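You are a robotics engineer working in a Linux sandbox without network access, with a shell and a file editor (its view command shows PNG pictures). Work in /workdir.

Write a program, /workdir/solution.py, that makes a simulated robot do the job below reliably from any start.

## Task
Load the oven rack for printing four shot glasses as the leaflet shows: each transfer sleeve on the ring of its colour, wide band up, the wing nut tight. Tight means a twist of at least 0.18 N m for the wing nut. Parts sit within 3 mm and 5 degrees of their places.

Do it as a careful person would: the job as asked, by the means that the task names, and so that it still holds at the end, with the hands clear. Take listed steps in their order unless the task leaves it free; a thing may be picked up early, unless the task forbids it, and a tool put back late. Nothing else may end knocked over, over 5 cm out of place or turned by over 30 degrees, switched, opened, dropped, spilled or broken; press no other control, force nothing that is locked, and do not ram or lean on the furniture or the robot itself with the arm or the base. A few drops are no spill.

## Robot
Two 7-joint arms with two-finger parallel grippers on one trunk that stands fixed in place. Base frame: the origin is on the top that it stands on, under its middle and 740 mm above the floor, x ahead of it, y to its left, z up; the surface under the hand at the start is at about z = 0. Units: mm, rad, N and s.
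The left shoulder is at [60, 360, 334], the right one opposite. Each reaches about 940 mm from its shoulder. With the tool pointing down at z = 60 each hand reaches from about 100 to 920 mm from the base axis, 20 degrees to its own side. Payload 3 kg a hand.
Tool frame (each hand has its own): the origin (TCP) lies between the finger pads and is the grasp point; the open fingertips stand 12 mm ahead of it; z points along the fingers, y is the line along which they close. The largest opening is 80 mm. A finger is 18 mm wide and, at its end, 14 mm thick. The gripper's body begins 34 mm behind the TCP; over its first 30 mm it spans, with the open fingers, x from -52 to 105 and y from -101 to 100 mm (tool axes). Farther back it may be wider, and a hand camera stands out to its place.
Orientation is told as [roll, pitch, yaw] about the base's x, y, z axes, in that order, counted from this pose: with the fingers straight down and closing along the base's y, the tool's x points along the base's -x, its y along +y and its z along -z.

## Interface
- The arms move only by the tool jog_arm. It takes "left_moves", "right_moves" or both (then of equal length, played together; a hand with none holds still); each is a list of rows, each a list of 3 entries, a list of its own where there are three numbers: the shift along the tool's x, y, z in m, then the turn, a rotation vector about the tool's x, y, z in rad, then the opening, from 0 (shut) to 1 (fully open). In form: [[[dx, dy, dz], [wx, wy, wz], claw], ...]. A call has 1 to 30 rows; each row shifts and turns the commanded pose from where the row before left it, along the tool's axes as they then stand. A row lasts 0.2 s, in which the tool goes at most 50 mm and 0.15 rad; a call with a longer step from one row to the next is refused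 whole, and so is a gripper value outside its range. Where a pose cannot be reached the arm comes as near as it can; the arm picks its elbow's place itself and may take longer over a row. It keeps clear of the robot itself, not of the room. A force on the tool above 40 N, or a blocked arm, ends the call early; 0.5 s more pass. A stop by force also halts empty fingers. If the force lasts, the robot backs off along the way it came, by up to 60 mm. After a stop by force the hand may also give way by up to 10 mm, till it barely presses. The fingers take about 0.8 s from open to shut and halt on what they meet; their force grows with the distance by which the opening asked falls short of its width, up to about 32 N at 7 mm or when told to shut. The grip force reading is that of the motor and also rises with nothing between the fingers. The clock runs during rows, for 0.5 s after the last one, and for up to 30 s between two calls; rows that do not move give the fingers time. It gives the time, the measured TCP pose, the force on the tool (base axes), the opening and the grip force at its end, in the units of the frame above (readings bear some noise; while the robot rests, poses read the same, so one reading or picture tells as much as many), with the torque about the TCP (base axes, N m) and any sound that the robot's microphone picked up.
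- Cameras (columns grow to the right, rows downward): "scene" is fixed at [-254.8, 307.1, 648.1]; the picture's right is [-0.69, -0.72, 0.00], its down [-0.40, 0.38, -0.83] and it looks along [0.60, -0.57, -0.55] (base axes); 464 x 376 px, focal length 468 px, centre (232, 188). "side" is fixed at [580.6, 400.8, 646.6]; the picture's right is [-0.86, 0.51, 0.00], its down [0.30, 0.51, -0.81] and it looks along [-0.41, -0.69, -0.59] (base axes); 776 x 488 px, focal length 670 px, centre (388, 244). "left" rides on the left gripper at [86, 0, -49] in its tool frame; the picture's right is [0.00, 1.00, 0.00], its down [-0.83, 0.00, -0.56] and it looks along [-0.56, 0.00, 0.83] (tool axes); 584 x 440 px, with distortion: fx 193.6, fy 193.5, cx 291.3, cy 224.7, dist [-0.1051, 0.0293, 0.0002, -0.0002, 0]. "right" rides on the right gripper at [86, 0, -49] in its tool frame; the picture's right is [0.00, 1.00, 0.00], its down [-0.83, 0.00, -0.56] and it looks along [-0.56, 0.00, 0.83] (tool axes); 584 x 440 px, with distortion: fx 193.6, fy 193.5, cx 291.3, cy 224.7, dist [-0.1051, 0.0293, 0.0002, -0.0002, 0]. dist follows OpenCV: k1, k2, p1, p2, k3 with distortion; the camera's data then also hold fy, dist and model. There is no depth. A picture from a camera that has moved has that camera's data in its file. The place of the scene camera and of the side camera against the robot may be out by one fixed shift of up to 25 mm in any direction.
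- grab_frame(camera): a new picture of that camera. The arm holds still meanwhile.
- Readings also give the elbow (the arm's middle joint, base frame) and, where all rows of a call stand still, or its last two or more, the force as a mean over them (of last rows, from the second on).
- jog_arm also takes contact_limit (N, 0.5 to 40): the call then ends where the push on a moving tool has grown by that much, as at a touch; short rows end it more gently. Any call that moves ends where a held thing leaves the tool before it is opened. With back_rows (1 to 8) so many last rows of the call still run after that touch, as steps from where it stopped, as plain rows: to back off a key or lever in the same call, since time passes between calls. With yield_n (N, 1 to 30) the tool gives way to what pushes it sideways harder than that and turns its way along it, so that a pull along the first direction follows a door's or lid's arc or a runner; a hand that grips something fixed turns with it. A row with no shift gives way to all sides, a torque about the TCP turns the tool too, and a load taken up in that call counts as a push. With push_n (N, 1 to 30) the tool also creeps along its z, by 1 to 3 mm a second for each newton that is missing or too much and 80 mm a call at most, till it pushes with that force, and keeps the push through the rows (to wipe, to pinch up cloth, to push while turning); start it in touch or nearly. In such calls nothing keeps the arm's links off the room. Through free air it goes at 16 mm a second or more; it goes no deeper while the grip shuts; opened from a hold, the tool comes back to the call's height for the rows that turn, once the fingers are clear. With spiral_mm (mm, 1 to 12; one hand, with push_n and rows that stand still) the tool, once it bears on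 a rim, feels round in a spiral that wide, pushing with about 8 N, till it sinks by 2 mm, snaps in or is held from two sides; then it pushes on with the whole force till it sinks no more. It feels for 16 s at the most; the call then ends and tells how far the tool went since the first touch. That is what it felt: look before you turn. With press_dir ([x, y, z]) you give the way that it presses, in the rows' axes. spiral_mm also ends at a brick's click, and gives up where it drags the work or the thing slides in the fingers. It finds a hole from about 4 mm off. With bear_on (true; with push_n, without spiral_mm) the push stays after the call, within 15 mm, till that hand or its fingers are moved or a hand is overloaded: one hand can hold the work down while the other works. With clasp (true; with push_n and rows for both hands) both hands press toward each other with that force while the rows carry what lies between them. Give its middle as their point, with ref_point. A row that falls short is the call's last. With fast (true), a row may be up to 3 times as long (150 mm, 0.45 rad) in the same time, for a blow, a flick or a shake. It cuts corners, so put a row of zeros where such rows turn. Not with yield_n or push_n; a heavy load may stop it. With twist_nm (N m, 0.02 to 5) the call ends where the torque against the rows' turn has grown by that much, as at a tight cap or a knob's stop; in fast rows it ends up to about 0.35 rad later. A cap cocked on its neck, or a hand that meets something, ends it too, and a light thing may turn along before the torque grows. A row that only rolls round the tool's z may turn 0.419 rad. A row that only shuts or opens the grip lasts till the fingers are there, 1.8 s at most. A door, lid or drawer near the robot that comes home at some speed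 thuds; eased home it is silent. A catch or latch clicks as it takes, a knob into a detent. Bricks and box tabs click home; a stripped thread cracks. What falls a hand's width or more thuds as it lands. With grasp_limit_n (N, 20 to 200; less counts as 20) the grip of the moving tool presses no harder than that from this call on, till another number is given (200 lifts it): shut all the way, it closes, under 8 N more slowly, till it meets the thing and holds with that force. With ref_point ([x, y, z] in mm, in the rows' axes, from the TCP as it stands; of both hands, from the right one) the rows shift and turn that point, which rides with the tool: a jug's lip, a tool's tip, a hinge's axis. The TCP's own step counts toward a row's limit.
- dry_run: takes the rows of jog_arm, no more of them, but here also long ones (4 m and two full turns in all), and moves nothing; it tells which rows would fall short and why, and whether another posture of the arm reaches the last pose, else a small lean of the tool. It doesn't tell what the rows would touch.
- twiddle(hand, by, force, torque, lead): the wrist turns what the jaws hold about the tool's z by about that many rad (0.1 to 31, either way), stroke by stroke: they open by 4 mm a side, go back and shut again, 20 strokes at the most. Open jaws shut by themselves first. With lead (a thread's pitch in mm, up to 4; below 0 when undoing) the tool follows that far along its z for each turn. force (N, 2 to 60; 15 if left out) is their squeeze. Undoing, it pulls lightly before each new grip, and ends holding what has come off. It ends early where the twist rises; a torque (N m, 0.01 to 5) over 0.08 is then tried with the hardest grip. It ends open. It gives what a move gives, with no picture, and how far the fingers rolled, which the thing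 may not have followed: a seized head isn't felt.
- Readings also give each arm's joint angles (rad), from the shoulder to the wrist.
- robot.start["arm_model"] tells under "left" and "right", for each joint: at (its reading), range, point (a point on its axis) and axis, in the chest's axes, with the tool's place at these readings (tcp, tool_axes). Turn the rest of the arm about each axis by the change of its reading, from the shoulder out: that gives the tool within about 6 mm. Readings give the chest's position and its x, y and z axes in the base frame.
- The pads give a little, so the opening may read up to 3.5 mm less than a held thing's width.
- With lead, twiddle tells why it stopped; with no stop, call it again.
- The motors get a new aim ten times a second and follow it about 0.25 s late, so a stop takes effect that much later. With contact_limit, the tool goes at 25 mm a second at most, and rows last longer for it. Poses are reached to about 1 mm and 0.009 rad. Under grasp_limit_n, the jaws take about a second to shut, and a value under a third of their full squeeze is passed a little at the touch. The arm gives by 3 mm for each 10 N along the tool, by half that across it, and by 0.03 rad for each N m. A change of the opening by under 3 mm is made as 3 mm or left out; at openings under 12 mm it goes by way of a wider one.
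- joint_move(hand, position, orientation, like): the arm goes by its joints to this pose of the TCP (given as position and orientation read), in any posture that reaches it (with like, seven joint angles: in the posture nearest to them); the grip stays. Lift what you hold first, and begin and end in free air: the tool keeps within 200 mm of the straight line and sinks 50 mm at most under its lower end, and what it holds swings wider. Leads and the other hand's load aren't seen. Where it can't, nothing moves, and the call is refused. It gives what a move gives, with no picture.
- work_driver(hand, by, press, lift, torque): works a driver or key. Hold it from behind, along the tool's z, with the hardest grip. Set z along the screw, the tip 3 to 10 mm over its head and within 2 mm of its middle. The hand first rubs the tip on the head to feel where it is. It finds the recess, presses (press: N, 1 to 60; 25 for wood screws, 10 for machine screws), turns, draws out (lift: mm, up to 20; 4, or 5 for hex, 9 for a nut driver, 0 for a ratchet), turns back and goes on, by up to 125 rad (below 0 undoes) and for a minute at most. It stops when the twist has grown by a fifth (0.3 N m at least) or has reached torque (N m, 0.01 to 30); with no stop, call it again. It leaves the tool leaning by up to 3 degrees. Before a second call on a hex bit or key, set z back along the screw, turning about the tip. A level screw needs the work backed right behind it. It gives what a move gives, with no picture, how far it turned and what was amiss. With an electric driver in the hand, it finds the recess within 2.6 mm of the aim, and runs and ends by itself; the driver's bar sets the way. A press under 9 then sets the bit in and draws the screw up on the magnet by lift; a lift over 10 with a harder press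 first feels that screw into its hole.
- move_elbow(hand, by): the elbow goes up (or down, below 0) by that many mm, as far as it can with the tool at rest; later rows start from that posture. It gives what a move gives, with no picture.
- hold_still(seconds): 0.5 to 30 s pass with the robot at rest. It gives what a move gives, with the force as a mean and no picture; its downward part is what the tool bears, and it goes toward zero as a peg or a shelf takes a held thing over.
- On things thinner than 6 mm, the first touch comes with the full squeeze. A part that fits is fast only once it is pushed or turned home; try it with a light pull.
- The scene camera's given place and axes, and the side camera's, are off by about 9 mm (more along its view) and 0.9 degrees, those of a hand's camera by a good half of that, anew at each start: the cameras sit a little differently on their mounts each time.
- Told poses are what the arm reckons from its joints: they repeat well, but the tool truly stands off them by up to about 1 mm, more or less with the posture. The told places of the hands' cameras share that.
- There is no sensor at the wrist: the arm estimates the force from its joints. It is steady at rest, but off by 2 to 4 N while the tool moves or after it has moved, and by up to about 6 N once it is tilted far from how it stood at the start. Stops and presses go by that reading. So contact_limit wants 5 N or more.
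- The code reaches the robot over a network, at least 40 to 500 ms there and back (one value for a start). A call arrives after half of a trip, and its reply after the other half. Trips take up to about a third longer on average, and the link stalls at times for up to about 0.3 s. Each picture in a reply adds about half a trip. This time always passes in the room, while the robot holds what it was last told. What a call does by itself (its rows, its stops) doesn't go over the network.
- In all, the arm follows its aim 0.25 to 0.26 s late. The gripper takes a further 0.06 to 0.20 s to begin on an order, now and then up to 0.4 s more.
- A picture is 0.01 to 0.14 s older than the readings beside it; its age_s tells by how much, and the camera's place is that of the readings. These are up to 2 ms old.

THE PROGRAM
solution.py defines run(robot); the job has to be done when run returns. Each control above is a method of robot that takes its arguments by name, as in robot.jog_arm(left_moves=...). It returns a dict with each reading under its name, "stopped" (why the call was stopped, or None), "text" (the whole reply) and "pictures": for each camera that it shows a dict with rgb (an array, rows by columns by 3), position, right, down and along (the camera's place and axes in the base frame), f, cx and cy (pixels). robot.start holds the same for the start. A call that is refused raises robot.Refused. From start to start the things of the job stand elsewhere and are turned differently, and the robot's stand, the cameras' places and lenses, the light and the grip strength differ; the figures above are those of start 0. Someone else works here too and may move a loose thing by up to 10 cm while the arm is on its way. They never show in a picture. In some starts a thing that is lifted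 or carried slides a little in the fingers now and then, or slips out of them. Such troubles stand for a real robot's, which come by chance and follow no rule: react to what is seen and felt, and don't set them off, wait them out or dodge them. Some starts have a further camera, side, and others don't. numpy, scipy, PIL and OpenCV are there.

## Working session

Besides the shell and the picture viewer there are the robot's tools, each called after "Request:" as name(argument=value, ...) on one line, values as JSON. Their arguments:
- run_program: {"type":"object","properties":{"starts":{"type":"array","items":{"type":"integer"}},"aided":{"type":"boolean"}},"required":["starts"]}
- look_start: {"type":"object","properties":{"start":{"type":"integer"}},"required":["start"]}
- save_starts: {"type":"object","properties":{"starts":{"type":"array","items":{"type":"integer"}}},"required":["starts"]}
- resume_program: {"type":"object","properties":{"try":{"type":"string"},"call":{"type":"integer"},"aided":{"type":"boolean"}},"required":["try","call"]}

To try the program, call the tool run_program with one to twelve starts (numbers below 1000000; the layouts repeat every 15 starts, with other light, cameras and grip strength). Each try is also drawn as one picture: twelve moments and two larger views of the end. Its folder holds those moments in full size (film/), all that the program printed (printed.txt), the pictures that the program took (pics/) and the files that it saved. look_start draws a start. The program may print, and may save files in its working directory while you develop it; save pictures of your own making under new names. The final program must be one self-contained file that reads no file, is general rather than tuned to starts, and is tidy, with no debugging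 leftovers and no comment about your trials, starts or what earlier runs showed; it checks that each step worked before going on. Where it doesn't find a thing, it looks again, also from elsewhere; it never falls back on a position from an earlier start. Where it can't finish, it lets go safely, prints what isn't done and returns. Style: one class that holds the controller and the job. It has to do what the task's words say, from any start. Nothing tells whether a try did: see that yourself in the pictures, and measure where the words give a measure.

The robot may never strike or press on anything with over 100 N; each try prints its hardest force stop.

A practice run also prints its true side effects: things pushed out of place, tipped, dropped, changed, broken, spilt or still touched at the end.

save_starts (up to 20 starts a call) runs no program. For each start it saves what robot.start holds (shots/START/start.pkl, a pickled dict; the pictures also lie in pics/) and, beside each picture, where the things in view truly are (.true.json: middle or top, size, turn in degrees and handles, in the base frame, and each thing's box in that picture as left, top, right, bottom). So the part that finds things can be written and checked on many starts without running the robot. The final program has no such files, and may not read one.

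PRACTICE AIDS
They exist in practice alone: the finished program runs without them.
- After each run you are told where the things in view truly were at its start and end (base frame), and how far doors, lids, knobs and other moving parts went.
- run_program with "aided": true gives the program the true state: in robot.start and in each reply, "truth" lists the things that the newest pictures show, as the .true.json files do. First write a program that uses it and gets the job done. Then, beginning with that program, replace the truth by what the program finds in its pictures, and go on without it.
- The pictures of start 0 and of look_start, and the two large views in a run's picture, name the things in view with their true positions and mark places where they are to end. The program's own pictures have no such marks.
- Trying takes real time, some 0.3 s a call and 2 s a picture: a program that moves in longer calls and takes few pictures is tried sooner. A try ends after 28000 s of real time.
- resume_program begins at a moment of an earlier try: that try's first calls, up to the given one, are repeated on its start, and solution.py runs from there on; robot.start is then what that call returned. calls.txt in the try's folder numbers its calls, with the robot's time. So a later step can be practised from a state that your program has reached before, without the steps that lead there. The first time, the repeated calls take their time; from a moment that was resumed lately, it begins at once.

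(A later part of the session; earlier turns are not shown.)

```bash
cd /workdir; cat src/e_job.py src/f_tail.py
```

```text
    # ---- handling one part ----

    def carry_to(self, foot, yaw, **options):
        """Moves the hand straight so that its part is square to the table at a place; False if it does not get there."""
        axes = turn(2, yaw) @ turn(1, self.held.lean) @ self.held.axes.T
        tcp = foot - axes @ self.held.foot
        return self.line(tcp, axes, **options) and length(self.pose()[0] - tcp) < 4

    def held_pose(self):
        tcp, axes = self.pose()
        return tcp + axes @ self.held.foot, axes @ self.held.axes

    def hangs(self):
        """Whether the fingers still have their part."""
        return abs(self.reading('width') - self.held.sort.width) < 3.5 and self.reading('finger_force') > 1.2

    def has_slid(self):
        return (PADS - self.held.foot) @ self.held.axes[:, 2] > self.held.sort.hold + 4

    def measure_held(self, view):
        """Finds how the part sits in the fingers; gives the quality of the fit."""
        held, (tcp, tool), view = self.held, self.pose(), copy(view)
        up, view.load = held.axes[:, 2], NO_BALLS
        frame = np.stack([np.cross((0, 1, 0), up), (0, 1, 0), up], 1)
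        spread = (2, 1, 1, .5, 1.5, .001 if held.name in ROUND else 2)

        def in_hand(p):
            spin = Rotation.from_rotvec(frame @ p[3:] / 50).as_matrix()
            return PADS + spin @ (held.foot - PADS) + frame @ p[:3], spin @ held.axes

        def fit(guess):
            def stage(p):
                foot, axes = in_hand(guess + p)
                return view, tcp + tool @ foot, tool @ axes

            fitted, quality = match([(held.name, NO_BALLS, stage)], spread, (6, 4, 2.5, 1.5, 1.5))
            return quality, guess + fitted

        quality, change = fit(np.zeros(6))
        if quality < .55:
            fits = [fit(np.array([0, 0, drop, 0, tilt, 0.])) for drop in range(5, -21, -5) for tilt in (-10, 0, 10)]
            merits = [found - .004 * abs(p[2]) - .012 * abs(p[4]) for found, p in fits]
            if max(merits) > quality + .04:
                quality, change = fit(fits[np.argmax(merits)][1])
        if quality > .33:
            held.foot, held.axes = in_hand(change)
        return quality, change

    def sight(self, part):
        """Looks whether a loose part is still about where it was, and takes over its place."""
        found = self.refit(part, [self.look()], (6, 4, 2.5, 1.5))
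        if found.quality > .35:
            put(part, found.foot, found.axes)
        return found.quality > .35

    def fetch(self, part, hold):
        """Takes a part from the table; True once it hangs in the fingers at the hover."""
        sort, way, axes = hold.sort, hold.pick, attitude(hold.pick.yaw, hold.pick.pitch)
        if not self.travel(way.q):
            return False
        self.grip(sort.opening)
        grasp, start = thing(part.name, PADS, part.yaw, part.lean), part.yaw
        grasp.axes, grasp.sort = axes.T @ grasp.axes, sort
        grasp.foot = PADS - sort.hold * grasp.axes[:, 2] - (0, hold.side * sort.aside, 0)

        def reach(height, **options):
            tool = part.axes @ grasp.axes.T
            tcp = part.foot + height * UP - tool @ grasp.foot
            return self.line(tcp, tool, **options) and length(self.pose()[0] - tcp) < 4

        there = self.sight(part) and reach(25) and self.sight(part) and reach(22) and reach(0, contact_limit=7)
        self.held = grasp
        if there:
            self.grip(sort.squeeze)
            there = self.hangs()
        if not there:
            self.grip(sort.opening)
        foot = self.held_pose()[0]
        self.carry_to(np.array([*foot[:2], max(foot[2], clear_height(part))]), part.yaw, step=8.)
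        self.carry_to(way.hover, start)
        if there and self.hangs():
            self.parts = [other for other in self.parts if other is not part]
            self.measure_held(self.look())
            return True
        self.held = None
        return False

    def aim(self, seat):
        """Measures the rack and the held part in one picture; gives the place for the part's foot, or None if the rack is gone."""
        view = self.look()
        self.measure_held(view)
        rack = self.refit(self.rack, [view], (6, 4, 2.5, 1.5), rise=1)
        rings = self.rack.foot + np.vstack(SHAPES['rack'].rims) @ self.rack.axes.T
        if rack.quality > .4:
            self.move_rack(rack)
        elif in_sight(view, rings, self.blockers()).mean() > .25:
            return None
        return self.goal(self.held.name, seat).foot

    def insert(self, seat, yaw):
        """Lowers the held part onto its peg or rod; True once it is down."""
        sort = SORTS[self.held.name]
        for attempt in range(4):
            for _ in range(4):
                foot = self.aim(seat)
                if foot is None or not self.hangs():
                    return False
                above = foot + (sort.entry + 7 - sort.seat) * UP
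                now, axes = self.held_pose()
                if length((now - above) * (1, 1, .1)) < .5 and length(axes[:2, 2]) < .02:
                    break
                self.carry_to(above, yaw)
            down = foot + (sort.release - sort.seat) * UP
            if self.carry_to(above - 11 * UP, yaw, step=2.5, contact_limit=6):
                self.carry_to(down - 1.5 * UP, yaw, contact_limit=6)
            elif attempt and not sort.soft:
                self.jog([(np.zeros(3), np.zeros(3))] * 3, push_n=8, spiral_mm=3, press_dir=(-UP @ self.pose()[1]).tolist())
                self.measure_held(self.look())
                self.carry_to(self.held_pose()[0], yaw)
            if self.held_pose()[0][2] < down[2] + min((sort.entry - sort.release) / 3, 7):
                return True
            self.carry_to(above, yaw, step=8.)
        return False

    def stand(self, foot, yaw):
        """Lowers the held part onto the table; True once it is down."""
        self.measure_held(self.look())
        self.carry_to(foot + 25 * UP, yaw)
        self.carry_to(foot - UP, yaw, contact_limit=6)
        return self.held_pose()[0][2] < foot[2] + 20

    def deliver(self, part, goal, way, yaw):
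        """Takes the held part to a place, lets go of it there and draws back; True if it is seen there."""
        sort = self.held.sort
        if not (self.travel(way.q) and self.hangs()):
            return False
        self.held.lean = goal.lean
        down = self.insert(goal.seat, yaw) if goal.seat else self.stand(goal.foot, yaw)
        foot = self.held_pose()[0]
        if down:
            self.grip(sort.opening)
        self.carry_to(np.array([*foot[:2], max(foot[2], clear_height(goal))]), yaw)
        self.carry_to(way.hover, yaw)
        if not down:
            return False
        self.held, part.seat, part.lean = None, goal.seat, goal.lean
        view, foot[2] = self.look(), goal.foot[2]
        spins = np.arange(-8, 8) * .1 if part.name == 'cross' else [0.]
        found = max((self.refit(thing(part.name, foot, yaw + spin, goal.lean), [view]) for spin in spins),
                    key=lambda fit: fit.quality)
        put(part, foot, found.axes)
        self.parts.append(part)
        return found.quality > .3

    def transfer(self, part, goal, hold):
        """Takes a part to a place on the rack or on the table, else back; True if it is seen at the goal."""
        yaw = hold.place.yaw + part.yaw - hold.pick.yaw
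        if part.name == 'cross':
            yaw = yaw - fold(yaw - goal.yaw, np.pi / 2)
        if self.fetch(part, hold) and self.has_slid() and self.deliver(part, copy(part), hold.pick, part.yaw):
            self.fetch(part, hold)
        way = hold.place if self.held else hold.pick
        if self.held and self.deliver(part, goal, way, yaw):
            return True
        self.mishaps.append(way.q)
        if self.held and self.hangs():
            self.deliver(part, copy(part), hold.pick, part.yaw)
        if self.held and self.hangs():
            raise Unfinished(f'a {part.name} could not be put down')
        self.held = None
        self.grip(hold.sort.opening)
        return False

    def free_spots(self, part):
        """Places amid those where parts have stood, well apart and in easy reach, with the most room around them."""
        spots = table_points(0, 10).reshape(-1, 3)
        hull = cv2.convexHull(np.float32(self.ground))
        known = np.array([cv2.pointPolygonTest(hull, spot[:2], True) for spot in spots]) > -25
        spots = spots[known & (abs(length((spots - SHOULDER)[:, :2]) - 350) < 130) & (self.off_rack(spots) > 45)]
        room = self.room_gap(np.hstack([spots + 40 * UP, np.zeros((len(spots), 1))])[:, None], self.posts(part))
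        chosen = []
        for spot in spots[np.argsort(-room)][:(room > SORTS[part.name].radius + 15).sum()]:
            if all(length(spot - other) > 40 for other in chosen):
                chosen.append(spot)
        return chosen[:12]

    def access(self, part, options, posts):
        """How well the hand gets at a part, summed over some holds."""
        return sum(np.clip(max(way.ease for way in self.strokes(part, hold, posts)), 0, .5) for hold in options)

    def relay(self, part, goal, least):
        """A free spot from where a part can be taken in a better hold, and the hold to get it there; or None.

        A part on its side is stood up, or else laid down where it can be stood up from.
        """
        stands = [thing(part.name, spot, np.arctan2(*(spot - SHOULDER)[1::-1])) for spot in self.free_spots(part)]
        stops = [(stand, goal) for stand in stands]
        posts = self.posts(part)
        if not stands or self.access(part, holds(part), posts) <= least / 2:
            return None
        if part.lean:
            upright = max(stands, key=lambda stand: self.access(stand, holds(part)[:4], posts))
            beds = [lying(part.name, stand.foot, yaw) for stand in stands for yaw in YAWS[::4]]
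            stops += [(bed, upright) for bed in beds if self.room_gap(balls_of(bed), posts) > 5]
        for stop, end in stops:
            first = self.plan_transfer(part, stop)
            if first and first.ease > least:
                second = self.plan_transfer(stop, end, part)
                if second and second.ease > least:
                    return stop, first
        return None

    def plan_clearing(self, part):
        """A loose neighbour that keeps the hand from a part, a free spot for it, and the hold; or None."""
        others = sorted((other for other in self.parts if not other.seat and other is not part),
                        key=lambda other: length(other.foot - middle_of(part)))
        gains = np.diff([self.access(part, holds(part), self.posts(part, *others[:count])) for count in range(5)])
        for other in (other for other, gain in zip(others, gains) if gain > .15):
            for spot in self.free_spots(other):
                stop = thing(other.name, spot, other.yaw)
                hold = length(spot - middle_of(part)) > 160 and self.plan_transfer(other, stop)
                if hold:
                    return other, stop, hold
        return None

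    def shift_rack(self, to):
        """Lifts the rack a little by its rod and stands it at a place close by; True if it is seen afterwards."""
        best = (.15,)
        posts = self.posts()
        posts = posts[length(posts[:, :2] - self.rack.foot[:2]) > 8]
        for pitch in np.radians([34, 26, 42, 50]):
            axes = attitude(YAWS, pitch)
            pads = np.array([(*self.rack.foot[:2], 150), (*self.rack.foot[:2], ROD_HOLD), (*to, ROD_HOLD), (*to, 150)])
            ease, q = self.postures(pads - apply(axes, PADS)[:, None], axes, 30, posts)
            best = max(best, (ease.max(), axes[ease.argmax()], q[ease.argmax()]), key=lambda option: option[0])
        if len(best) == 1 or not self.travel(best[2]):
            return True
        self.grip(30)
        if not self.sight_rack():
            return False
        start, there, lead = self.rack.foot, np.array([*to, 0.]), ROD_HOLD * UP - best[1] @ PADS
        if self.line(start + lead + 30 * UP, best[1]) and self.line(start + lead, best[1], contact_limit=7):
            self.grip(0, grasp_limit_n=20)
            if self.grip(0, grasp_limit_n=200) > 4:
                self.line(start + lead + 7 * UP, step=3.)
                self.line(there + lead + 7 * UP, step=4.)
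                self.line(there + lead - UP, step=2.)
            self.grip(30)
        foot = (self.pose()[0] - lead) * (1, 1, 0)
        self.line(foot + lead + 45 * UP, best[1])
        self.shifted = self.shifted + (foot - start)[:2]
        self.move_rack(thing('rack', foot, self.rack.yaw))
        return self.sight_rack()

    def sight_rack(self):
        rack = self.refit(self.rack, [self.look()], (8, 6, 4, 2.5, 1.5))
        if rack.quality > .4:
            self.move_rack(rack)
        return rack.quality > .4

    # ---- the wing nut ----

    def plan_turning(self, nut):
        """The yaw and posture above the nut from which the hand, pointing down, can roll by half a turn."""
        points = np.tile(nut.foot + np.outer([75, 16, 8], UP), (len(YAWS), 1, 1))
        posts = self.posts(nut)
        ease, q = self.postures(points, attitude(YAWS, 0), 56, posts[length(posts[:, :2] - nut.foot[:2]) > 8], np.pi + .1)
        return SimpleNamespace(ease=ease.max(), q=q[ease.argmax()], yaw=YAWS[ease.argmax()])

    def nut_views(self, way):
        """Three pictures over half a turn of the hand above the nut."""
        if not self.travel(way.q):
            raise Unfinished('the hand has no way to the wing nut')
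        views = [self.look()]
        for _ in range(2):
            self.roll(np.pi / 2)
            views.append(self.look())
        return views

    def spot_nut(self, views):
        """The nut's height and yaw on its rod, by its colour."""
        yaws, feet = np.arange(0, np.pi, .05), self.rack.foot + np.outer(np.arange(92, 122, .5), UP)
        points = feet[:, None, None] + BRASS @ inverse(turn(2, yaws))
        score = np.mean([sample(likeness(chroma(view.rgb) - view.white, 'brass').astype(np.float32), project(view, points))
                         for view in views], (0, 3))
        height, yaw = np.unravel_index(cv2.GaussianBlur(score, (0, 0), 1.5).argmax(), score.shape)
        if score[height, yaw] < .6:
            raise Unfinished('the wing nut is not to be seen on its rod')
        return thing('nut', feet[height], yaws[yaw], seat='rod')

    def run_down(self, tcp, spare):
        """Turns the nut by half turns until it holds the twist. spare: the roll that is left for the first stroke."""
        stalls = 0
        for _ in range(30):
            if self.grip(0) < 10:
                break
            made = self.roll(spare, .13, twist_nm=.3)
            stalls = stalls + 1 if self.now['stopped'] and made < .25 else 0
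            if self.now['stopped']:
                made += self.roll(min(spare - made, .1), .05)
            spare, loaded = spare - made, self.reading('wrist_torque')[2]
            self.grip(56)
            if loaded - self.reading('wrist_torque')[2] > TIGHT or stalls == 3:
                return True
            if spare < .1:
                spare -= self.roll(-np.pi)
                self.line(tcp, attitude(self.reading('orientation')[2], 0))
        self.grip(56)
        return False

    def tighten(self):
        """Tightens the wing nut with the left hand, which has the room to roll above it."""
        if not self.travel(AWAY):
            raise Unfinished('the right arm cannot make room at the wing nut')
        self.hand = 'left'
        way = self.plan_turning(next(part for part in self.parts if part.name == 'nut'))
        if way.ease <= 0:
            raise Unfinished('the hand has no room to turn the wing nut')
        self.grip(56)
        views = self.nut_views(way)
        self.find_rack(views)
        nut = loose = self.spot_nut(views)
        for _ in range(3):
            spare = (nut.yaw - way.yaw) % np.pi
            self.roll(-spare)
            tcp, axes = self.on_rack(0, 0, NUT_SEAT + 15.5), attitude(way.yaw + spare - np.pi, 0)
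            tight = self.line(tcp + 32 * UP, axes) and self.line(tcp, axes, contact_limit=7) and self.run_down(tcp, spare)
            self.line(self.pose()[0] + 65 * UP)
            nut = self.spot_nut(self.nut_views(way))
            if tight and nut.foot[2] < loose.foot[2] - 3:
                return
        raise Unfinished('the wing nut is not tight')

    # ---- the job ----

    def seats(self, name):
        """The places of a sort on the rack, the nearest to the arm first."""
        if name in ('cross', 'nut'):
            return ['rod']
        return sorted(PEGS, key=lambda colour: length((self.on_rack(*PEGS[colour], 0) - SHOULDER)[:2]))

    def goal(self, name, seat):
        return thing(name, self.on_rack(*PEGS.get(seat, (0, 0)), SORTS[name].seat),
                     self.rack.yaw + np.pi / 4 * (name == 'cross'), seat=seat)

    def in_place(self, part):
        """Whether a part is on its seat, and the cross square over the glasses."""
        return part.seat and (part.name != 'cross' or abs(fold(part.yaw - self.goal('cross', 'rod').yaw, np.pi / 2)) < ASKEW)

    def plan_next(self, name, seats):
        """The handiest transfer that brings a part of a sort nearer to one of the open seats; or None."""
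        loose = sorted((part for part in self.parts if part.name == name and not self.in_place(part)),
                       key=lambda part: -length((part.foot - SHOULDER)[:2]))
        pairs = [(part, self.goal(name, seat)) for seat in seats for part in loose if part.colour in (False, seat)]
        if not pairs:
            return None
        options = []
        for part, goal in pairs if name == 'sleeve' else pairs[:len(loose)]:
            hold = None if part.lean and name == 'wrap' else self.plan_transfer(part, goal)
            options.append((hold.ease if hold else -1, part, goal, hold))
            if options[-1][0] > .5:
                break
        ease, part, goal, hold = max(options, key=lambda option: option[0])
        if ease < .25 and not part.seat:
            goal, hold = self.relay(part, goal, max(ease + .15, 0)) or (goal, hold)
        return (part, goal, hold) if hold else self.plan_clearing(part)

    def load_next(self, name, seats):
        """Makes the next transfer, at need with less than the usual margins; False if things are not as thought."""
        plan = self.plan_next(name, seats)
        while not plan and self.leeway < 4:
            self.leeway += 2
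            plan = self.plan_next(name, seats)
        done = plan and self.transfer(*plan)
        self.leeway = 0.
        return done

    def load_all(self, name):
        """One step of the leaflet."""
        to = self.plan_rack_shift() if name != 'nut' else None
        if to is not None and not self.shift_rack(to):
            self.survey()
        setbacks = 0
        for _ in range(20):
            taken = [part.seat for part in self.parts if part.name == name and self.in_place(part)]
            seats = [seat for seat in self.seats(name) if seat not in taken]
            if not seats:
                return
            if not self.load_next(name, seats):
                setbacks += 1
                if setbacks > 6:
                    break
                self.survey(name)
        raise Unfinished(f'a {name} is not to be seen' if self.missing(name) else f'a {name} would not go on the rack')

    def withdraw(self):
        """Stands down whatever is still held and takes the hand out of the way."""
        if self.held and self.hangs():
            self.line(self.pose()[0] - self.held_pose()[0][2] * UP, contact_limit=6)
            self.grip(self.held.sort.opening)
        self.held, tcp = None, self.pose()[0]
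        self.line(np.array([*tcp[:2], max(tcp[2], 180)]), contact_limit=15)
        self.travel(PARKED)

    def run(self):
        steps = [f'put on every {name}' for name in SORTS] + ['tighten the wing nut']
        try:
            for hand in SIDE:
                self.hand = hand
                self.line(np.array([*self.pose()[0][:2], max(self.pose()[0][2], 380)]))
            self.travel(PARKED)
            self.hand = 'right'
            self.survey()
            for name in SORTS:
                self.load_all(name)
                steps.pop(0)
            self.tighten()
            print('The rack is loaded and the wing nut is tight.')
        except (Unfinished, self.robot.Refused) as reason:
            print(f'Stopped: {reason}. Not done: {", ".join(steps)}.')
        self.withdraw()


def run(robot):
    RackLoader(robot).run()
```

```bash
cd /workdir; cat src/c_see.py
```

```text
    # ---- seeing ----

    def look(self):
        """A picture from the hand's camera, with all that is needed to measure in it."""
        picture = self.robot.grab_frame(camera=self.hand)['pictures'][self.hand]
        rgb = cv2.GaussianBlur(picture['rgb'].astype(np.float32), (0, 0), .6)
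        shade = np.log(rgb + 20)
        tcp, axes = self.pose()
        finger = FINGER + [0, self.reading('width') / 2, 0, 1.5]
        robot = [placed(np.vstack([finger, finger * [1, -1, 1, 1]]), axes, tcp), self.other_arm()]
        robot += arm_balls(self.hand, self.reading('joint angles'))[:3]
        told = Rotation.from_matrix(np.stack([picture[key] for key in ('right', 'down', 'along')], 1)).as_matrix()
        view = SimpleNamespace(
            rgb=rgb, told=(picture['position'], told), focal=(picture['f'], picture['fy']), dist=picture['dist'],
            centre=(picture['cx'] - .5, picture['cy'] - .5), robot=np.vstack(robot), load=placed(self.load(), axes, tcp),
            floor=np.median(length(shade[2:] - shade[:-2])), grey=np.median(rgb[::4, ::4]),
            white=np.median(chroma(rgb[::4, ::4]), (0, 1)))
        return remount(view, self.mount[self.hand])

    def views_from(self, stations, origin=(0, 0, 0)):
        """Pictures from those stations (x, y, z, yaw, pitch in degrees) that the hand can get to."""
        views = []
        for x, y, z, yaw, pitch in stations:
            axes = attitude(np.radians(yaw + np.array([0, -12, 12])), np.radians(pitch))
            points = (np.add(origin, (x, y, z)) - axes @ EYE)[:, None]
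            ease, q = self.postures(points, axes, self.opening[self.hand], self.posts())
            if ease.max() > .3 and self.travel(q[(ease - [0, .2, .2]).argmax()]):
                views.append(self.look())
        return views

    def blockers(self, *left_out):
        """The balls of all known parts that may hide something."""
        return np.vstack([NO_BALLS] + [balls_of(part) for part in self.parts
                                       if not any(part is other for other in left_out)])

    def refit(self, item, views, reaches=(4, 2.5, 1.5), rise=.001, tilt=.001):
        """A copy of a thing, moved to where the pictures show it, with the quality of the fit."""
        def stage(view):
            return lambda p: (view, item.foot + p[:3], Rotation.from_rotvec(p[3:] / 50).as_matrix() @ item.axes)

        blockers, found = self.blockers(item), copy(item)
        views = sorted((view for view in views if in_sight(view, item.foot[None] + 10 * UP)[0]),
                       key=lambda view: length(view.eye - item.foot))[:8] or views[:1]
        spread = (8, 8, rise, tilt, tilt, 8 if item.lean or item.name not in ROUND else .001)
        fitted, found.quality = match([(item.name, blockers, stage(view)) for view in views], spread, reaches)
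        put(found, *stage(None)(fitted)[1:])
        return found

    def spot_rack(self, views):
        """Where the four coloured rings most likely lie."""
        layers = [from_above(view, PLATE) for view in views]
        tint = blend([(chroma(rgb) - view.white, weight) for view, (rgb, weight) in zip(views, layers)])
        rings = {}
        for colour in PEGS:
            like = likeness(tint, colour).astype(np.float32)
            rings[colour] = cv2.filter2D(like, -1, disc(24, 36)) - cv2.filter2D(like, -1, disc(39, 47))
        best = (-1, None)
        for yaw in np.radians(np.arange(0, 360, 2)):
            scores = np.array([np.roll(rings[colour], -np.rint(turn(2, yaw)[:2, :2] @ peg / CELL).astype(int), (0, 1))
                               for colour, peg in PEGS.items()])
            score = scores.mean(0) + scores.min(0)
            if score.max() > best[0]:
                best = score.max(), thing('rack', next(peaks(score, 1, 0))[0], fold(yaw))
        return best[1]

    def calibrate(self, rack, views):
        """Fits the rack, with its load, and the camera's seat on the hand together; False if they are not borne out."""
        def stage(view, item, mount):
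            return lambda p: (remount(view, mount + p[3:]),
                              rack.foot + (*p[:2], 0) + turn(2, p[2] / 100) @ (item.foot - rack.foot),
                              turn(2, p[2] / 100) @ item.axes)

        before, fits = self.rack, []
        self.move_rack(rack)
        items = [rack] + [part for part in self.parts if part.seat and part.name in ('wrap', 'cross')]
        for tilt in [np.zeros(3), *circle(3.5, 0, count=8)]:
            mount = self.mount[self.hand] + (0, 0, 0, *tilt)
            sights = [(item.name, self.blockers(item), stage(view, item, mount)) for view in views for item in items]
            fits.append((*match(sights, [30] * 3 + [10] * 3 + [2] * 3, (8, 6, 4, 3, 2, 1.5, 1.5)), mount))
            if fits[-1][1] > .55:
                break
        fitted, quality, mount = max(fits, key=lambda fit: fit[1])
        if quality < .4:
            self.move_rack(before)
            return False
        self.mount[self.hand] = mount + fitted[3:]
        self.move_rack(thing('rack', rack.foot + (*fitted[:2], 0), rack.yaw + fitted[2] / 100))
        views[:] = [remount(view, self.mount[self.hand]) for view in views]
        return True

    def find_rack(self, views):
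        return len(views) > 2 and (self.rack and self.calibrate(self.rack, views) or self.calibrate(self.spot_rack(views), views))

    def move_rack(self, rack):
        """Takes over a new place of the rack, for all that sits on it too."""
        for part in self.parts:
            if part.seat:
                change = rack.axes @ self.rack.axes.T
                put(part, rack.foot + change @ (part.foot - self.rack.foot), change @ part.axes)
        self.rack = rack

    def spot_parts(self, views, name, count):
        """Up to so many parts of a sort that stand on the table: by rim and colour, then by their whole outline."""
        z = {'cross': 2., 'nut': 12.}.get(name, SORTS[name].height)
        inside = blend([(np.dstack([chroma(rgb) - view.white, rgb.mean(2) / view.grey]), weight)
                        for view in views for rgb, weight in [from_above(view, z)]])
        inside = cv2.filter2D(inside.astype(np.float32), -1, disc(0, .8 * SORTS[name].radius))
        tint, grey = inside[..., :2], inside[..., 2]
        colours = np.array([likeness(tint, colour) for colour in PEGS])
        suits = {'glass': (grey > .6) & (length(tint) < .25), 'sleeve': colours.max(0) > .3,
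                 'nut': likeness(tint, 'brass') > .3}.get(name, (grey < .75) & (length(tint) < .3))
        yaws, field = [0.] if name in ROUND else np.arange(0, 2 * np.pi / SORTS[name].fold, .08), edges_from_above(views, z)
        scores = np.array([outline_score(field, thing(name, (0, 0, 0), yaw)) for yaw in yaws])
        score, turned, colour = scores.max(0) * (suits & (self.off_rack(table_points(0)) > 5)), scores.argmax(0), colours.argmax(0)
        found = [self.refit(thing(name, foot, yaws[turned[cell]], colour=name == 'sleeve' and list(PEGS)[colour[cell]]), views)
                 for foot, cell in peaks(score, count + 3, 25) if score[cell] > .2]
        kept = []
        for part in sorted(found, key=lambda part: -part.quality):
            if part.quality > .44 and all(length(part.foot - other.foot) > 25 and (not part.colour or part.colour != other.colour)
                                          for other in kept):
                kept.append(part)
        return kept[:count]

    def spot_fallen(self, views, name):
        """A round part that lies on its side, if there is one; takes more pictures of its ends."""
        sort, places = SORTS[name], table_points(0)
        yaws, field = np.arange(0, np.pi, .07), edges_from_above(views, sort.radius)
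        scores = np.array([outline_score(field, lying(name, (0, 0), yaw)) for yaw in yaws])
        taken = np.vstack([self.blockers(), self.clutter[self.clutter[:, 3] > 2 * sort.radius + 12]])[:, :2]
        free = (cKDTree(taken).query(places[..., :2])[0] > sort.radius + 4) & (places[..., 1] > self.wall + sort.radius - 8)
        near = cKDTree(self.ground).query(places[..., :2])[0] < 130
        score, turned = scores.max(0) * (free & near & (self.off_rack(places) > 5)), scores.argmax(0)
        colour = name == 'sleeve' and min(set(PEGS) - {part.colour for part in self.parts})
        found = [self.refit(lying(name, middle + along * heading(yaw), yaw, colour), views, (6, 4, 2.5, 1.5, 1.5))
                 for middle, cell in peaks(score, 16, 12) for yaw in [yaws[turned[cell]]] for along in (-12, 0, 12)]
        part = max(found, key=lambda part: part.quality)
        if part.quality < .42:
            return []
        views += self.views_from([(*out * heading(part.yaw)[:2], z, 0, 34) for out, z in END_STATIONS], middle_of(part))
        part = self.refit(part, views)
        return [max(part, end_for_end(part), key=lambda way: self.topness(way, views))] if part.quality > .5 else []

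    def topness(self, part, views):
        """How much a lying part's top looks like one: a sleeve has its wide band there, a glass no shadowed mouth."""
        band = part.name == 'sleeve'
        rows = ((-20, 64), (-20, 68)) if band else ((-8, 80), (10, 80))
        points = part.foot + np.array([[(x, y, z) for y in (-5, 0, 5)] for x, z in rows]) @ part.axes.T
        marks = []
        for view in views:
            ray = view.eye - points[0, 1]
            if ray @ (UP if band else part.axes[:, 2]) > .3 * length(ray) and in_sight(view, points, self.blockers()).all():
                rgb = sample(view.rgb, project(view, points))
                marks.append(length(chroma(rgb) - view.white).mean() - .5 if band else np.log(rgb[0].mean() / rgb[1].mean()))
        return np.median(marks or 0)

    def off_rack(self, points):
        return (abs((points - self.rack.foot) @ self.rack.axes)[..., :2] - PLATE_HALF).max(-1)

    def find_wall(self, views):
        """The first long line on the table beyond the rack and the parts, else a line just beyond them."""
        outermost = min(item.foot[1] for item in self.parts + [self.rack])
        field, places = edges_from_above(views, 0), table_points(0)
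        lines = cv2.blur(-field[abs(places[:, 0, 0] - 300) < 220, :, 0].mean(0)[None], (3, 1))[0]
        lines[places[0, :, 1] > outermost - 25] = 0
        return places[0, lines.argmax(), 1] + 3 if lines.max() > .4 else outermost - 45

    def map_clutter(self, views):
        """Upright posts that cover all else that stands on the table."""
        clouds = [stereo(view, sorted(views, key=lambda other: length(other.eye - view.eye)
                                      + 200 * length(other.axes[:, 2] - view.axes[:, 2]))[1:5]) for view in views]
        sure = [cloud[cKDTree(np.vstack(clouds[:k] + clouds[k + 1:])).query(cloud, 4)[0][:, -1] < 7]
                for k, cloud in enumerate(clouds)]
        points = np.vstack(sure)
        points = points[(points[:, 2] > 12) & (self.off_rack(points) > 14) & (points[:, 1] > self.wall + 25)
                        & (length(points[:, :2] - SHOULDER[:2]) > 130) & (length(points[:, :2] + SHOULDER[:2] * (-1, 1)) > 130)]
        known = self.blockers()
        points = points[(length(points[:, None, :2] - known[:, :2]) - known[:, 3]).min(1, initial=99) > 13]
        points = points[cKDTree(points).query(points, 12)[0][:, -1] < 15]
        points, posts = points[np.argsort(-points[:, 2])], []
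        while len(points):
            x, y, z = points[0]
            radius = 6 + z / 16
            posts.append((x, y, radius, z + 3))
            points = points[length(points[:, :2] - (x, y)) > 1.4 * radius]
        return np.reshape(posts, (-1, 4))

    def survey(self, doubted=None):
        """Finds the rack, the loose parts and all that is in the way, from as many sides as it takes."""
        self.parts = [part for part in self.parts if part.seat]
        self.clutter, views = np.vstack([self.clutter, UNSEEN]), self.views_from(HIGH_STATIONS)
        if not self.find_rack(views):
            views += self.views_from(SPARE_STATIONS)
            if not self.find_rack(views):
                raise Unfinished('the rack is not to be seen')
        high = len(views)
        views += self.views_from(RACK_STATIONS, self.rack.foot)
        self.calibrate(self.rack, views)
        self.parts = [part for part in self.parts if part.name != doubted or self.refit(part, views, rise=3).quality > .35]
        for spare in (SPARE_STATIONS, ()):
            self.parts = [part for part in self.parts if part.seat]
            for name in ('sleeve', 'wrap', 'cross', 'nut', 'glass'):
                self.parts += self.spot_parts(views, name, self.missing(name)) if self.missing(name) else []
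            if not any(map(self.missing, SORTS)):
                break
            views += self.views_from(spare)
        for part in self.parts:
            if not part.seat:
                found = self.refit(part, views, (2, 1.5))
                propped = self.refit(part, views, (8, 6, 4, 2.5, 1.5), rise=8, tilt=8)
                if propped.quality > found.quality + .12 and propped.foot[2] > 2:
                    found = propped
                put(part, found.foot, found.axes)
                self.ground = np.vstack([self.ground, part.foot[:2]])
        self.wall = self.find_wall(views)
        self.clutter = self.map_clutter(views[:high])
        for name in filter(self.missing, ROUND):
            self.parts += self.spot_fallen(views, name)
            self.clutter = self.map_clutter(views[:high])

    def missing(self, name):
        return len(self.seats(name)) - sum(part.name == name for part in self.parts)
```

```bash
cd /workdir; cat src/b_see.py; cat tmp/t32.py; cat dev/st.py
```

```text
def project(view, points):
    """The pixels of points; those behind the camera land far outside the picture."""
    local = (points - view.eye) @ view.axes
    depth = np.maximum(local[..., 2], .01)
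    x, y = local[..., 0] / depth, local[..., 1] / depth
    k1, k2, p1, p2, k3 = view.dist
    square = np.minimum(x * x + y * y, 4.5)
    gain = 1 + square * (k1 + square * (k2 + square * k3)) + 2 * (p1 * y.clip(-3, 3) + p2 * x.clip(-3, 3))
    flat = np.stack([x * gain + p2 * square, y * gain + p1 * square], -1)
    return (flat * view.focal + view.centre).clip(-9e3, 9e3)


def sample(image, pixels):
    """The image's values at pixels; zero outside it."""
    grid = pixels.reshape(-1, pixels.shape[-2], 2).astype(np.float32)
    return cv2.remap(image, grid, None, cv2.INTER_LINEAR).reshape(pixels.shape[:-1] + image.shape[2:])


def shadowed(eye, points, balls):
    """Which points lie behind one of the balls."""
    rays, centres = points - eye, balls[:, :3] - eye
    far = length(rays)[..., None]
    along = np.minimum(rays / far @ centres.T, far)
    return (((centres ** 2).sum(1) - along * (2 * rays / far @ centres.T - along) < balls[:, 3] ** 2) & (along > 0)).any(-1)


def chroma(rgb):
    shade = np.log(rgb + 8)
    return shade[..., [0, 2]] - shade[..., 1:2]


def likeness(tint, name):
    """How near chroma values come to a named colour: 0 to 1."""
    own = np.array(TINTS[name], np.float32)
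    along = tint @ own / length(own)
    aside = tint[..., 0] * own[1] / length(own) - tint[..., 1] * own[0] / length(own)
    return np.clip(along / length(own) / .4 - .5, 0, 1) * np.exp(-(aside / (.28 * np.maximum(along, .05))) ** 2 / 2)


def edge_field(rgb, floor):
    """Edge strength (0 to 1) with the doubled angle of its normal, as two channels."""
    shade = np.log(rgb + 20)
    dx, dy = (cv2.Sobel(shade, cv2.CV_32F, axis, 1 - axis, scale=1 / 8) for axis in (0, 1))
    tensor = cv2.GaussianBlur(np.dstack([(dx * dx - dy * dy).sum(2), 2 * (dx * dy).sum(2), (dx * dx + dy * dy).sum(2)]),
                              (0, 0), .8)
    return tensor[..., :2] / (tensor[..., 2:] + floor ** 2)


def circle(radius, z, centre=(0, 0), count=48):
    return heading(np.arange(count) * 2 * np.pi / count) * radius + (*centre, z)


def slab(corners, normal):
    return np.vstack([np.add(corners, normal), np.subtract(corners, normal)]).astype(float)


def shape(solids, rims=(), bore=None):
    """solids: convex point sets; rims: closed lines on top; bore: the upper and lower rim of a tube."""
    return SimpleNamespace(solids=solids, rims=list(rims), bore=bore)


def tube(inner, outer, height):
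    return shape([np.vstack([circle(outer, 0), circle(outer, height)])], [circle(outer, height)],
                 (circle(inner, height), circle(inner, 0)))


BAR = [(x * reach, y * half, 1.5) for reach, half in ((66, 9), (69.5, 7.5), (71, 4)) for x in (-1, 1) for y in (-1, 1)]
WING = [(x, 0, z) for x, z in ((8, 1), (14.8, 5.9), (17.6, 8.7), (19.7, 12.4), (20.7, 16.2), (20.2, 19.5), (18.5, 21.6),
                              (15.9, 22), (12.9, 20.7), (10, 17.9), (7.9, 14.3), (6.9, 10.4))]
BRASS = np.vstack([circle(6.6, 12, count=12), [(side * x, 0, z) for side in (-1, 1) for x, z in
                                               ((11, 8), (11, 15), (14, 10), (14, 18), (17, 12), (17, 19), (18.5, 16))]])
ROUND = ('glass', 'sleeve', 'wrap')
SHAPES = {
    'glass': shape([np.vstack([circle(19, 0), circle(19, 78), circle(17.5, 80)])], [circle(18.5, 79.4)]),
    'sleeve': tube(19.9, 20.4, 74),
    'wrap': tube(22, 26, 64),
    'cross': shape([slab(BAR, (0, 0, 1.5)), slab(BAR, (0, 0, 1.5))[:, [1, 0, 2]], np.vstack([circle(13, 0), circle(13, 16)])],
                   [circle(13, 16), circle(5, 16)]),
    'nut': shape([np.vstack([circle(9, 0), circle(9, 12.2)]), slab(WING, (0, 1.8, 0)), slab(WING, (0, 1.8, 0)) * (-1, 1, 1)],
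                 [circle(9, 12.2), circle(4.3, 12.2)]),
    'rack': shape([], [circle(RING_RADIUS, PLATE, peg) for peg in PEGS.values()])}


def outline(name, eye, spacing):
    """Points along the edges of a shape that show from an eye, and their tangents, in the shape's frame."""
    form = SHAPES[name]
    if name in ROUND and eye[2] < 0:
        mirror, top = np.array([1, 1, -1]), SORTS[name].height * UP
        points, tangents = outline(name, top + eye * mirror, spacing)
        return top + points * mirror, tangents * mirror
    gaze = np.linalg.svd([eye - (0, 0, 20)])[2]

    def flat(points):
        local = (points - eye) @ gaze.T
        return local[:, 1:] / abs(local[:, :1])

    def along(corners):
        closed = np.vstack([corners, corners[:1]])
        run = np.r_[0, np.cumsum(length(np.diff(flat(closed), axis=0)))]
        at = np.linspace(0, run[-1], max(int(run[-1] / spacing), 8), endpoint=False)
        before, after = (np.stack([np.interp((at + step) % run[-1], run, line) for line in closed.T], 1)
                         for step in (-spacing / 3, spacing / 3))
        return np.hstack([(before + after) / 2, after - before])

    def depth(points, corners):
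        """How far inside the corners' outline the points appear."""
        hull = cv2.convexHull(flat(corners).astype(np.float32))[:, 0].astype(float)
        sides = np.roll(hull, -1, 0) - hull
        inward = sides[:, ::-1] * (-1, 1) / (length(sides)[:, None] + 1e-12)
        return (flat(points[:, :3]) @ inward.T - (hull * inward).sum(1)).min(1)

    edges = []
    for solid in form.solids:
        edge = along(solid[cv2.convexHull(flat(solid).astype(np.float32), returnPoints=False)[:, 0]])
        for other in form.solids:
            edge = edge[(depth(edge, other) < -spacing / 4) | (other is solid)]
        edges.append(edge)
    for rim in form.rims if eye[2] > form.rims[0][0, 2] else ():
        edge = along(rim)
        edges.append(edge[depth(edge, form.solids[0]) > spacing] if len(form.solids) == 1 else edge)
    if form.bore and eye[2] > form.bore[0][0, 2]:
        top, foot = map(along, form.bore)
        edges += [top[depth(top, form.solids[0]) > spacing], foot[depth(foot, form.bore[0]) > spacing]]
    edges = np.vstack(edges)
    return edges[:, :3], edges[:, 3:] / length(edges[:, 3:])[:, None]


def edge_offsets(view, points, tangents, reach):
    """Searches across an outline for edges: their pixels, the normals and the edges' strengths (0 to 1)."""
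    pixels = project(view, points)
    ahead = project(view, points + .1 * tangents) - pixels
    ahead /= length(ahead)[:, None] + 1e-9
    normals = ahead[:, ::-1] * (1, -1)
    steps = np.arange(-reach - 1.5, reach + 1.6, .5)
    across = pixels[:, None] + steps[:, None] * normals[:, None]
    profile = np.mean([sample(view.rgb, across + side * ahead[:, None]) for side in (-1.2, 0, 1.2)], 0)
    slope = length((profile[:, 3:] - profile[:, :-3]) / (profile.mean(1, keepdims=True) + 20)) / 1.5
    steps = (steps[3:] + steps[:-3])[1:-1] / 2
    left, middle, right = slope[:, :-2], slope[:, 1:-1], slope[:, 2:]
    merit = np.sqrt(middle) * np.exp(-(steps / reach) ** 2) * (middle >= np.maximum(left, right))
    best = np.arange(len(points)), merit.argmax(1)
    left, middle, right = left[best], middle[best], right[best]
    offset = steps[best[1]] + np.clip((left - right) / (left - 2 * middle + right - 1e-9) / 4, -.25, .25)
    strength = (merit[best] > 0) * middle ** 4 / (middle ** 4 + (1.3 * view.floor) ** 4)
    return pixels + offset[:, None] * normals, normals, strength


def in_sight(view, points, blockers=NO_BALLS):
    inside = (abs(project(view, points) - FRAME / 2) < FRAME / 2 - 4).all(-1)
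    return inside & ~shadowed(view.eye, points, np.vstack([view.robot, view.load, blockers]))


def remount(view, mount):
    """The view from where the camera truly sits: shifted (mm) and turned (0.01 rad) off its told place."""
    eye, axes = view.told
    return SimpleNamespace(**{**vars(view), 'eye': eye + axes @ mount[:3],
                              'axes': axes @ Rotation.from_rotvec(mount[3:] / 100).as_matrix()})


def match(sights, spread, reaches):
    """Fits outlines to the edges in pictures; gives the parameters and the share of the outlines that is borne out.

    sights: (shape, blockers, stage), where stage(parameters) gives a view and the shape's foot and axes.
    spread: how far from zero each parameter is expected. reaches: the search width of each round, in pixels.
    """
    params, steps = np.zeros(len(spread)), np.eye(len(spread)) * .01

    def misses(at, stage, points, pixels, normals):
        view, foot, axes = stage(at)
        return ((project(view, foot + points @ axes.T) - pixels) * normals).sum(1)

    for reach in reaches:
        miss, slope, strength = [np.zeros(0)], [np.zeros((0, len(spread)))], [np.zeros(0)]
        for name, blockers, stage in sights:
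            view, foot, axes = stage(params)
            points, tangents = outline(name, (view.eye - foot) @ axes, .01)
            seen = in_sight(view, foot + points @ axes.T, blockers)
            if seen.sum() > 5:
                *edges, weight = edge_offsets(view, foot + points[seen] @ axes.T, tangents[seen] @ axes.T, reach)
                miss.append(misses(params, stage, points[seen], *edges))
                slope.append(np.stack([misses(params + step, stage, points[seen], *edges) - miss[-1]
                                       for step in steps], 1) / .01)
                strength.append(weight)
        miss, slope, strength = map(np.concatenate, (miss, slope, strength))
        prior, change = .5 / np.square(spread), np.zeros(len(spread))
        for scale in np.geomspace(reach, reach / 4, 6):
            weighted = slope.T * strength / (1 + ((miss + slope @ change) / scale) ** 2) ** 2
            change = -np.linalg.solve(weighted @ slope + np.diag(prior), weighted @ miss + prior * params)
        params = params + change
    return params, (strength * np.exp(-(miss + slope @ change) ** 2 / .8)).sum() / (len(miss) + 15)


def table_points(z, step=1):
    grid = np.mgrid[AREA[0]:AREA[1]:CELL * step, AREA[2]:AREA[3]:CELL * step]
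    return np.stack([*grid, np.full(grid.shape[1:], z)], -1)


def from_above(view, z):
    """The picture laid on the level plane at a height, and how much it counts at each cell."""
    rgb = sample(view.rgb, project(view, table_points(z)))
    coarse = table_points(z, 4) + (1.5 * CELL, 1.5 * CELL, 0)
    weight = in_sight(view, coarse) * (300 / length(coarse - view.eye)).clip(0, 1.4) ** 2
    return rgb, cv2.resize(cv2.erode(weight.astype(np.float32), None), rgb.shape[1::-1])


def blend(layers):
    """The weighted mean of (layer, weight) pairs."""
    return sum(layer * weight[..., None] for layer, weight in layers) / (sum(weight for _, weight in layers) + .05)[..., None]


def edges_from_above(views, z):
    return blend([(edge_field(rgb, .6 * view.floor), weight) for view in views for rgb, weight in [from_above(view, z)]])


def outline_score(field, item):
    """How well the edges seen from above bear out a thing, when that is shifted from the origin to each cell."""
    points, tangents = (at @ item.axes.T for at in outline(item.name, (UP * 1e3 + 1e-3 - item.foot) @ item.axes, 5e-4))
    kernel, angle = np.zeros((101, 101, 2), np.float32), 2 * np.arctan2(tangents[:, 1], tangents[:, 0])
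    cells = np.rint((points + item.foot)[:, :2] / CELL + 50).astype(int)
    np.add.at(kernel, tuple(cells.T), -heading(angle)[:, :2] / len(angle))
    return sum(cv2.filter2D(field[..., k], -1, kernel[..., k]) for k in (0, 1))


def disc(inner, outer):
    reach = int(outer / CELL) + 1
    away = np.hypot(*np.mgrid[-reach:reach + 1, -reach:reach + 1]) * CELL
    kernel = ((away >= inner) & (away < outer)).astype(np.float32)
    return kernel / kernel.sum()


def peaks(score, count, apart):
    """The places (x, y, 0) and cells of the highest scores that lie apart."""
    score, places = score.copy(), table_points(0)
    for _ in range(count):
        cell = np.unravel_index(score.argmax(), score.shape)
        yield places[cell], cell
        score[length(places - places[cell]) < apart] = -9


def stereo(view, others):
    """The points of one picture whose depth the other pictures agree on."""
    across, down = np.mgrid[-1.6:1.6:.0065, -1.1:1.1:.0065]
    rays = np.stack([across, down, np.ones_like(down)], -1)
    lens = np.linalg.inv([[0, .0065, -1.6], [.0065, 0, -1.1], [0, 0, 1]])

    def detail(source):
        points = source.eye + 150 * rays @ source.axes.T
        shade = sample(np.log(source.rgb.mean(2) + 20), project(source, points))
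        seen = cv2.resize(in_sight(source, points[::4, ::4]).astype(np.float32), shade.shape[::-1])
        shade -= cv2.GaussianBlur(shade, (0, 0), 2)
        power = cv2.blur(shade * shade, (7, 7)) + (.25 * source.floor) ** 2
        return np.dstack([shade / np.sqrt(power), cv2.erode(seen, np.ones((7, 7)))]).astype(np.float32)

    own, layers = detail(view), [detail(other) for other in others]
    depths, scores = 1 / np.arange(1 / 800, 1 / 130, 3.5e-5), []
    for depth in depths:
        total = 0
        for other, layer in zip(others, layers):
            onto = other.axes.T @ (view.axes + np.outer(view.eye - other.eye, UP) / depth)
            layer = cv2.warpPerspective(layer, lens @ onto @ np.linalg.inv(lens), own.shape[1::-1],
                                        flags=cv2.INTER_LINEAR | cv2.WARP_INVERSE_MAP)
            total = total + np.dstack([layer[..., 0] * own[..., 0] * layer[..., 1], layer[..., 1]])
        scores.append(cv2.blur(total[..., 0] / np.maximum(total[..., 1], 2), (7, 7))[::2, ::2])
    scores = np.array(scores)
    best = scores.argmax(0)
    rival = np.where(abs(np.arange(len(depths))[:, None, None] - best) > 3, scores, 0).max(0)
    sure = (scores.max(0) > np.maximum(.5, rival + .18)) & (own[::2, ::2, 1] > .99)
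    return view.eye + (rays[::2, ::2][sure] * depths[best[sure], None]) @ view.axes.T
exec(open('/workdir/dev/st.py').read())
run=sys.argv[1]; k0,k1=int(sys.argv[2]),int(sys.argv[3]); foot=np.array(list(map(float,sys.argv[4:6]))+[0]); name=sys.argv[6]
L=log(run); x=at(run,k1+1,L); x.parts=[p for p in x.parts if length(p.foot[:2]-foot[:2])>10]
views=[view_of(x,e) for e in L[k0:k1+1]]; ims=[]
it=thing(name,foot); f=x.refit(it,views); print(f.foot,f.quality)
for v,e in zip(views,L[k0:k1+1]):
    if not in_sight(v,foot[None]+40*UP)[0]: continue
    pts,_=outline(name,(v.eye-f.foot),.02); px=project(v,f.foot+pts); c=px.mean(0).astype(int)
    im=cv2.copyMakeBorder(np.ascontiguousarray(e['picture']['rgb'][...,::-1]),60,60,60,60,0); x0,y0=c[0]-40,c[1]-40
    crop=cv2.resize(im[y0+60:y0+140,x0+60:x0+140],None,fx=3,fy=3,interpolation=cv2.INTER_CUBIC); crop=np.clip(crop*1.6,0,255).astype(np.uint8)
    for p in px: cv2.circle(crop,tuple(((p-(x0,y0)+.5)*3).astype(int)),1,(0,0,255),-1)
    cv2.putText(crop,'%.2f'%x.refit(f,[v],(1.5,)).quality,(3,15),0,.5,(0,255,255)); ims.append(crop)
ims+=[ims[0]*0]*(-len(ims)%6)
cv2.imwrite('/workdir/tmp/o.png',np.vstack([np.hstack(ims[i:i+6]) for i in range(0,len(ims),6)]))
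import sys,pickle,time; sys.path.insert(0,'/workdir/dev')
import build; exec(build.source())
np.set_printoptions(precision=2,suppress=True,linewidth=220)
def log(run): return pickle.load(open('/workdir/runs/%s/log.pkl'%run,'rb'))
def at(run,k=None,L=None):
    x=RackLoader.__new__(RackLoader); L=L or log(run)
    e=L[-1 if k is None else k]; vars(x).update(pickle.load(open('/workdir/runs/%s/state.pkl'%run,'rb')) if k is None else e['state']); x.now=e['now']
    return x
def view_of(x,e):
    x.now=e['now']; x.robot=SimpleNamespace(grab_frame=lambda camera:{'pictures':{camera:e['picture']}}); return x.look()
def drawmap(x,out,s=1.1):
    im=np.full((int(800*s),int(860*s),3),255,np.uint8); P=lambda p:(int((80-p[1])*s),int((760-p[0])*s))
    for p in sorted(x.posts(),key=lambda p:p[3]):
        c=cv2.applyColorMap(np.uint8([[min(p[3],255)]]),cv2.COLORMAP_JET)[0,0]; cv2.circle(im,P(p),int(p[2]*s),tuple(map(int,c)),-1)
    for v in range(0,800,100): cv2.putText(im,str(v),P((v,75)),0,.4,(0,0,0)); cv2.putText(im,str(-v),P((-20,-v)),0,.4,(0,0,0))
    cv2.line(im,P((0,x.wall)),P((760,x.wall)),(0,0,0)); 
    for p in x.parts: cv2.putText(im,p.name,P(p.foot),0,.4,(0,0,0))
    cv2.imwrite(out,im)
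_at=at
def at(run,k=None,L=None):
    x=_at(run,k,L)
    for p in x.parts+[x.rack]:
        if p is not None and not hasattr(p,'lean'): p.lean=0.
    return x
```

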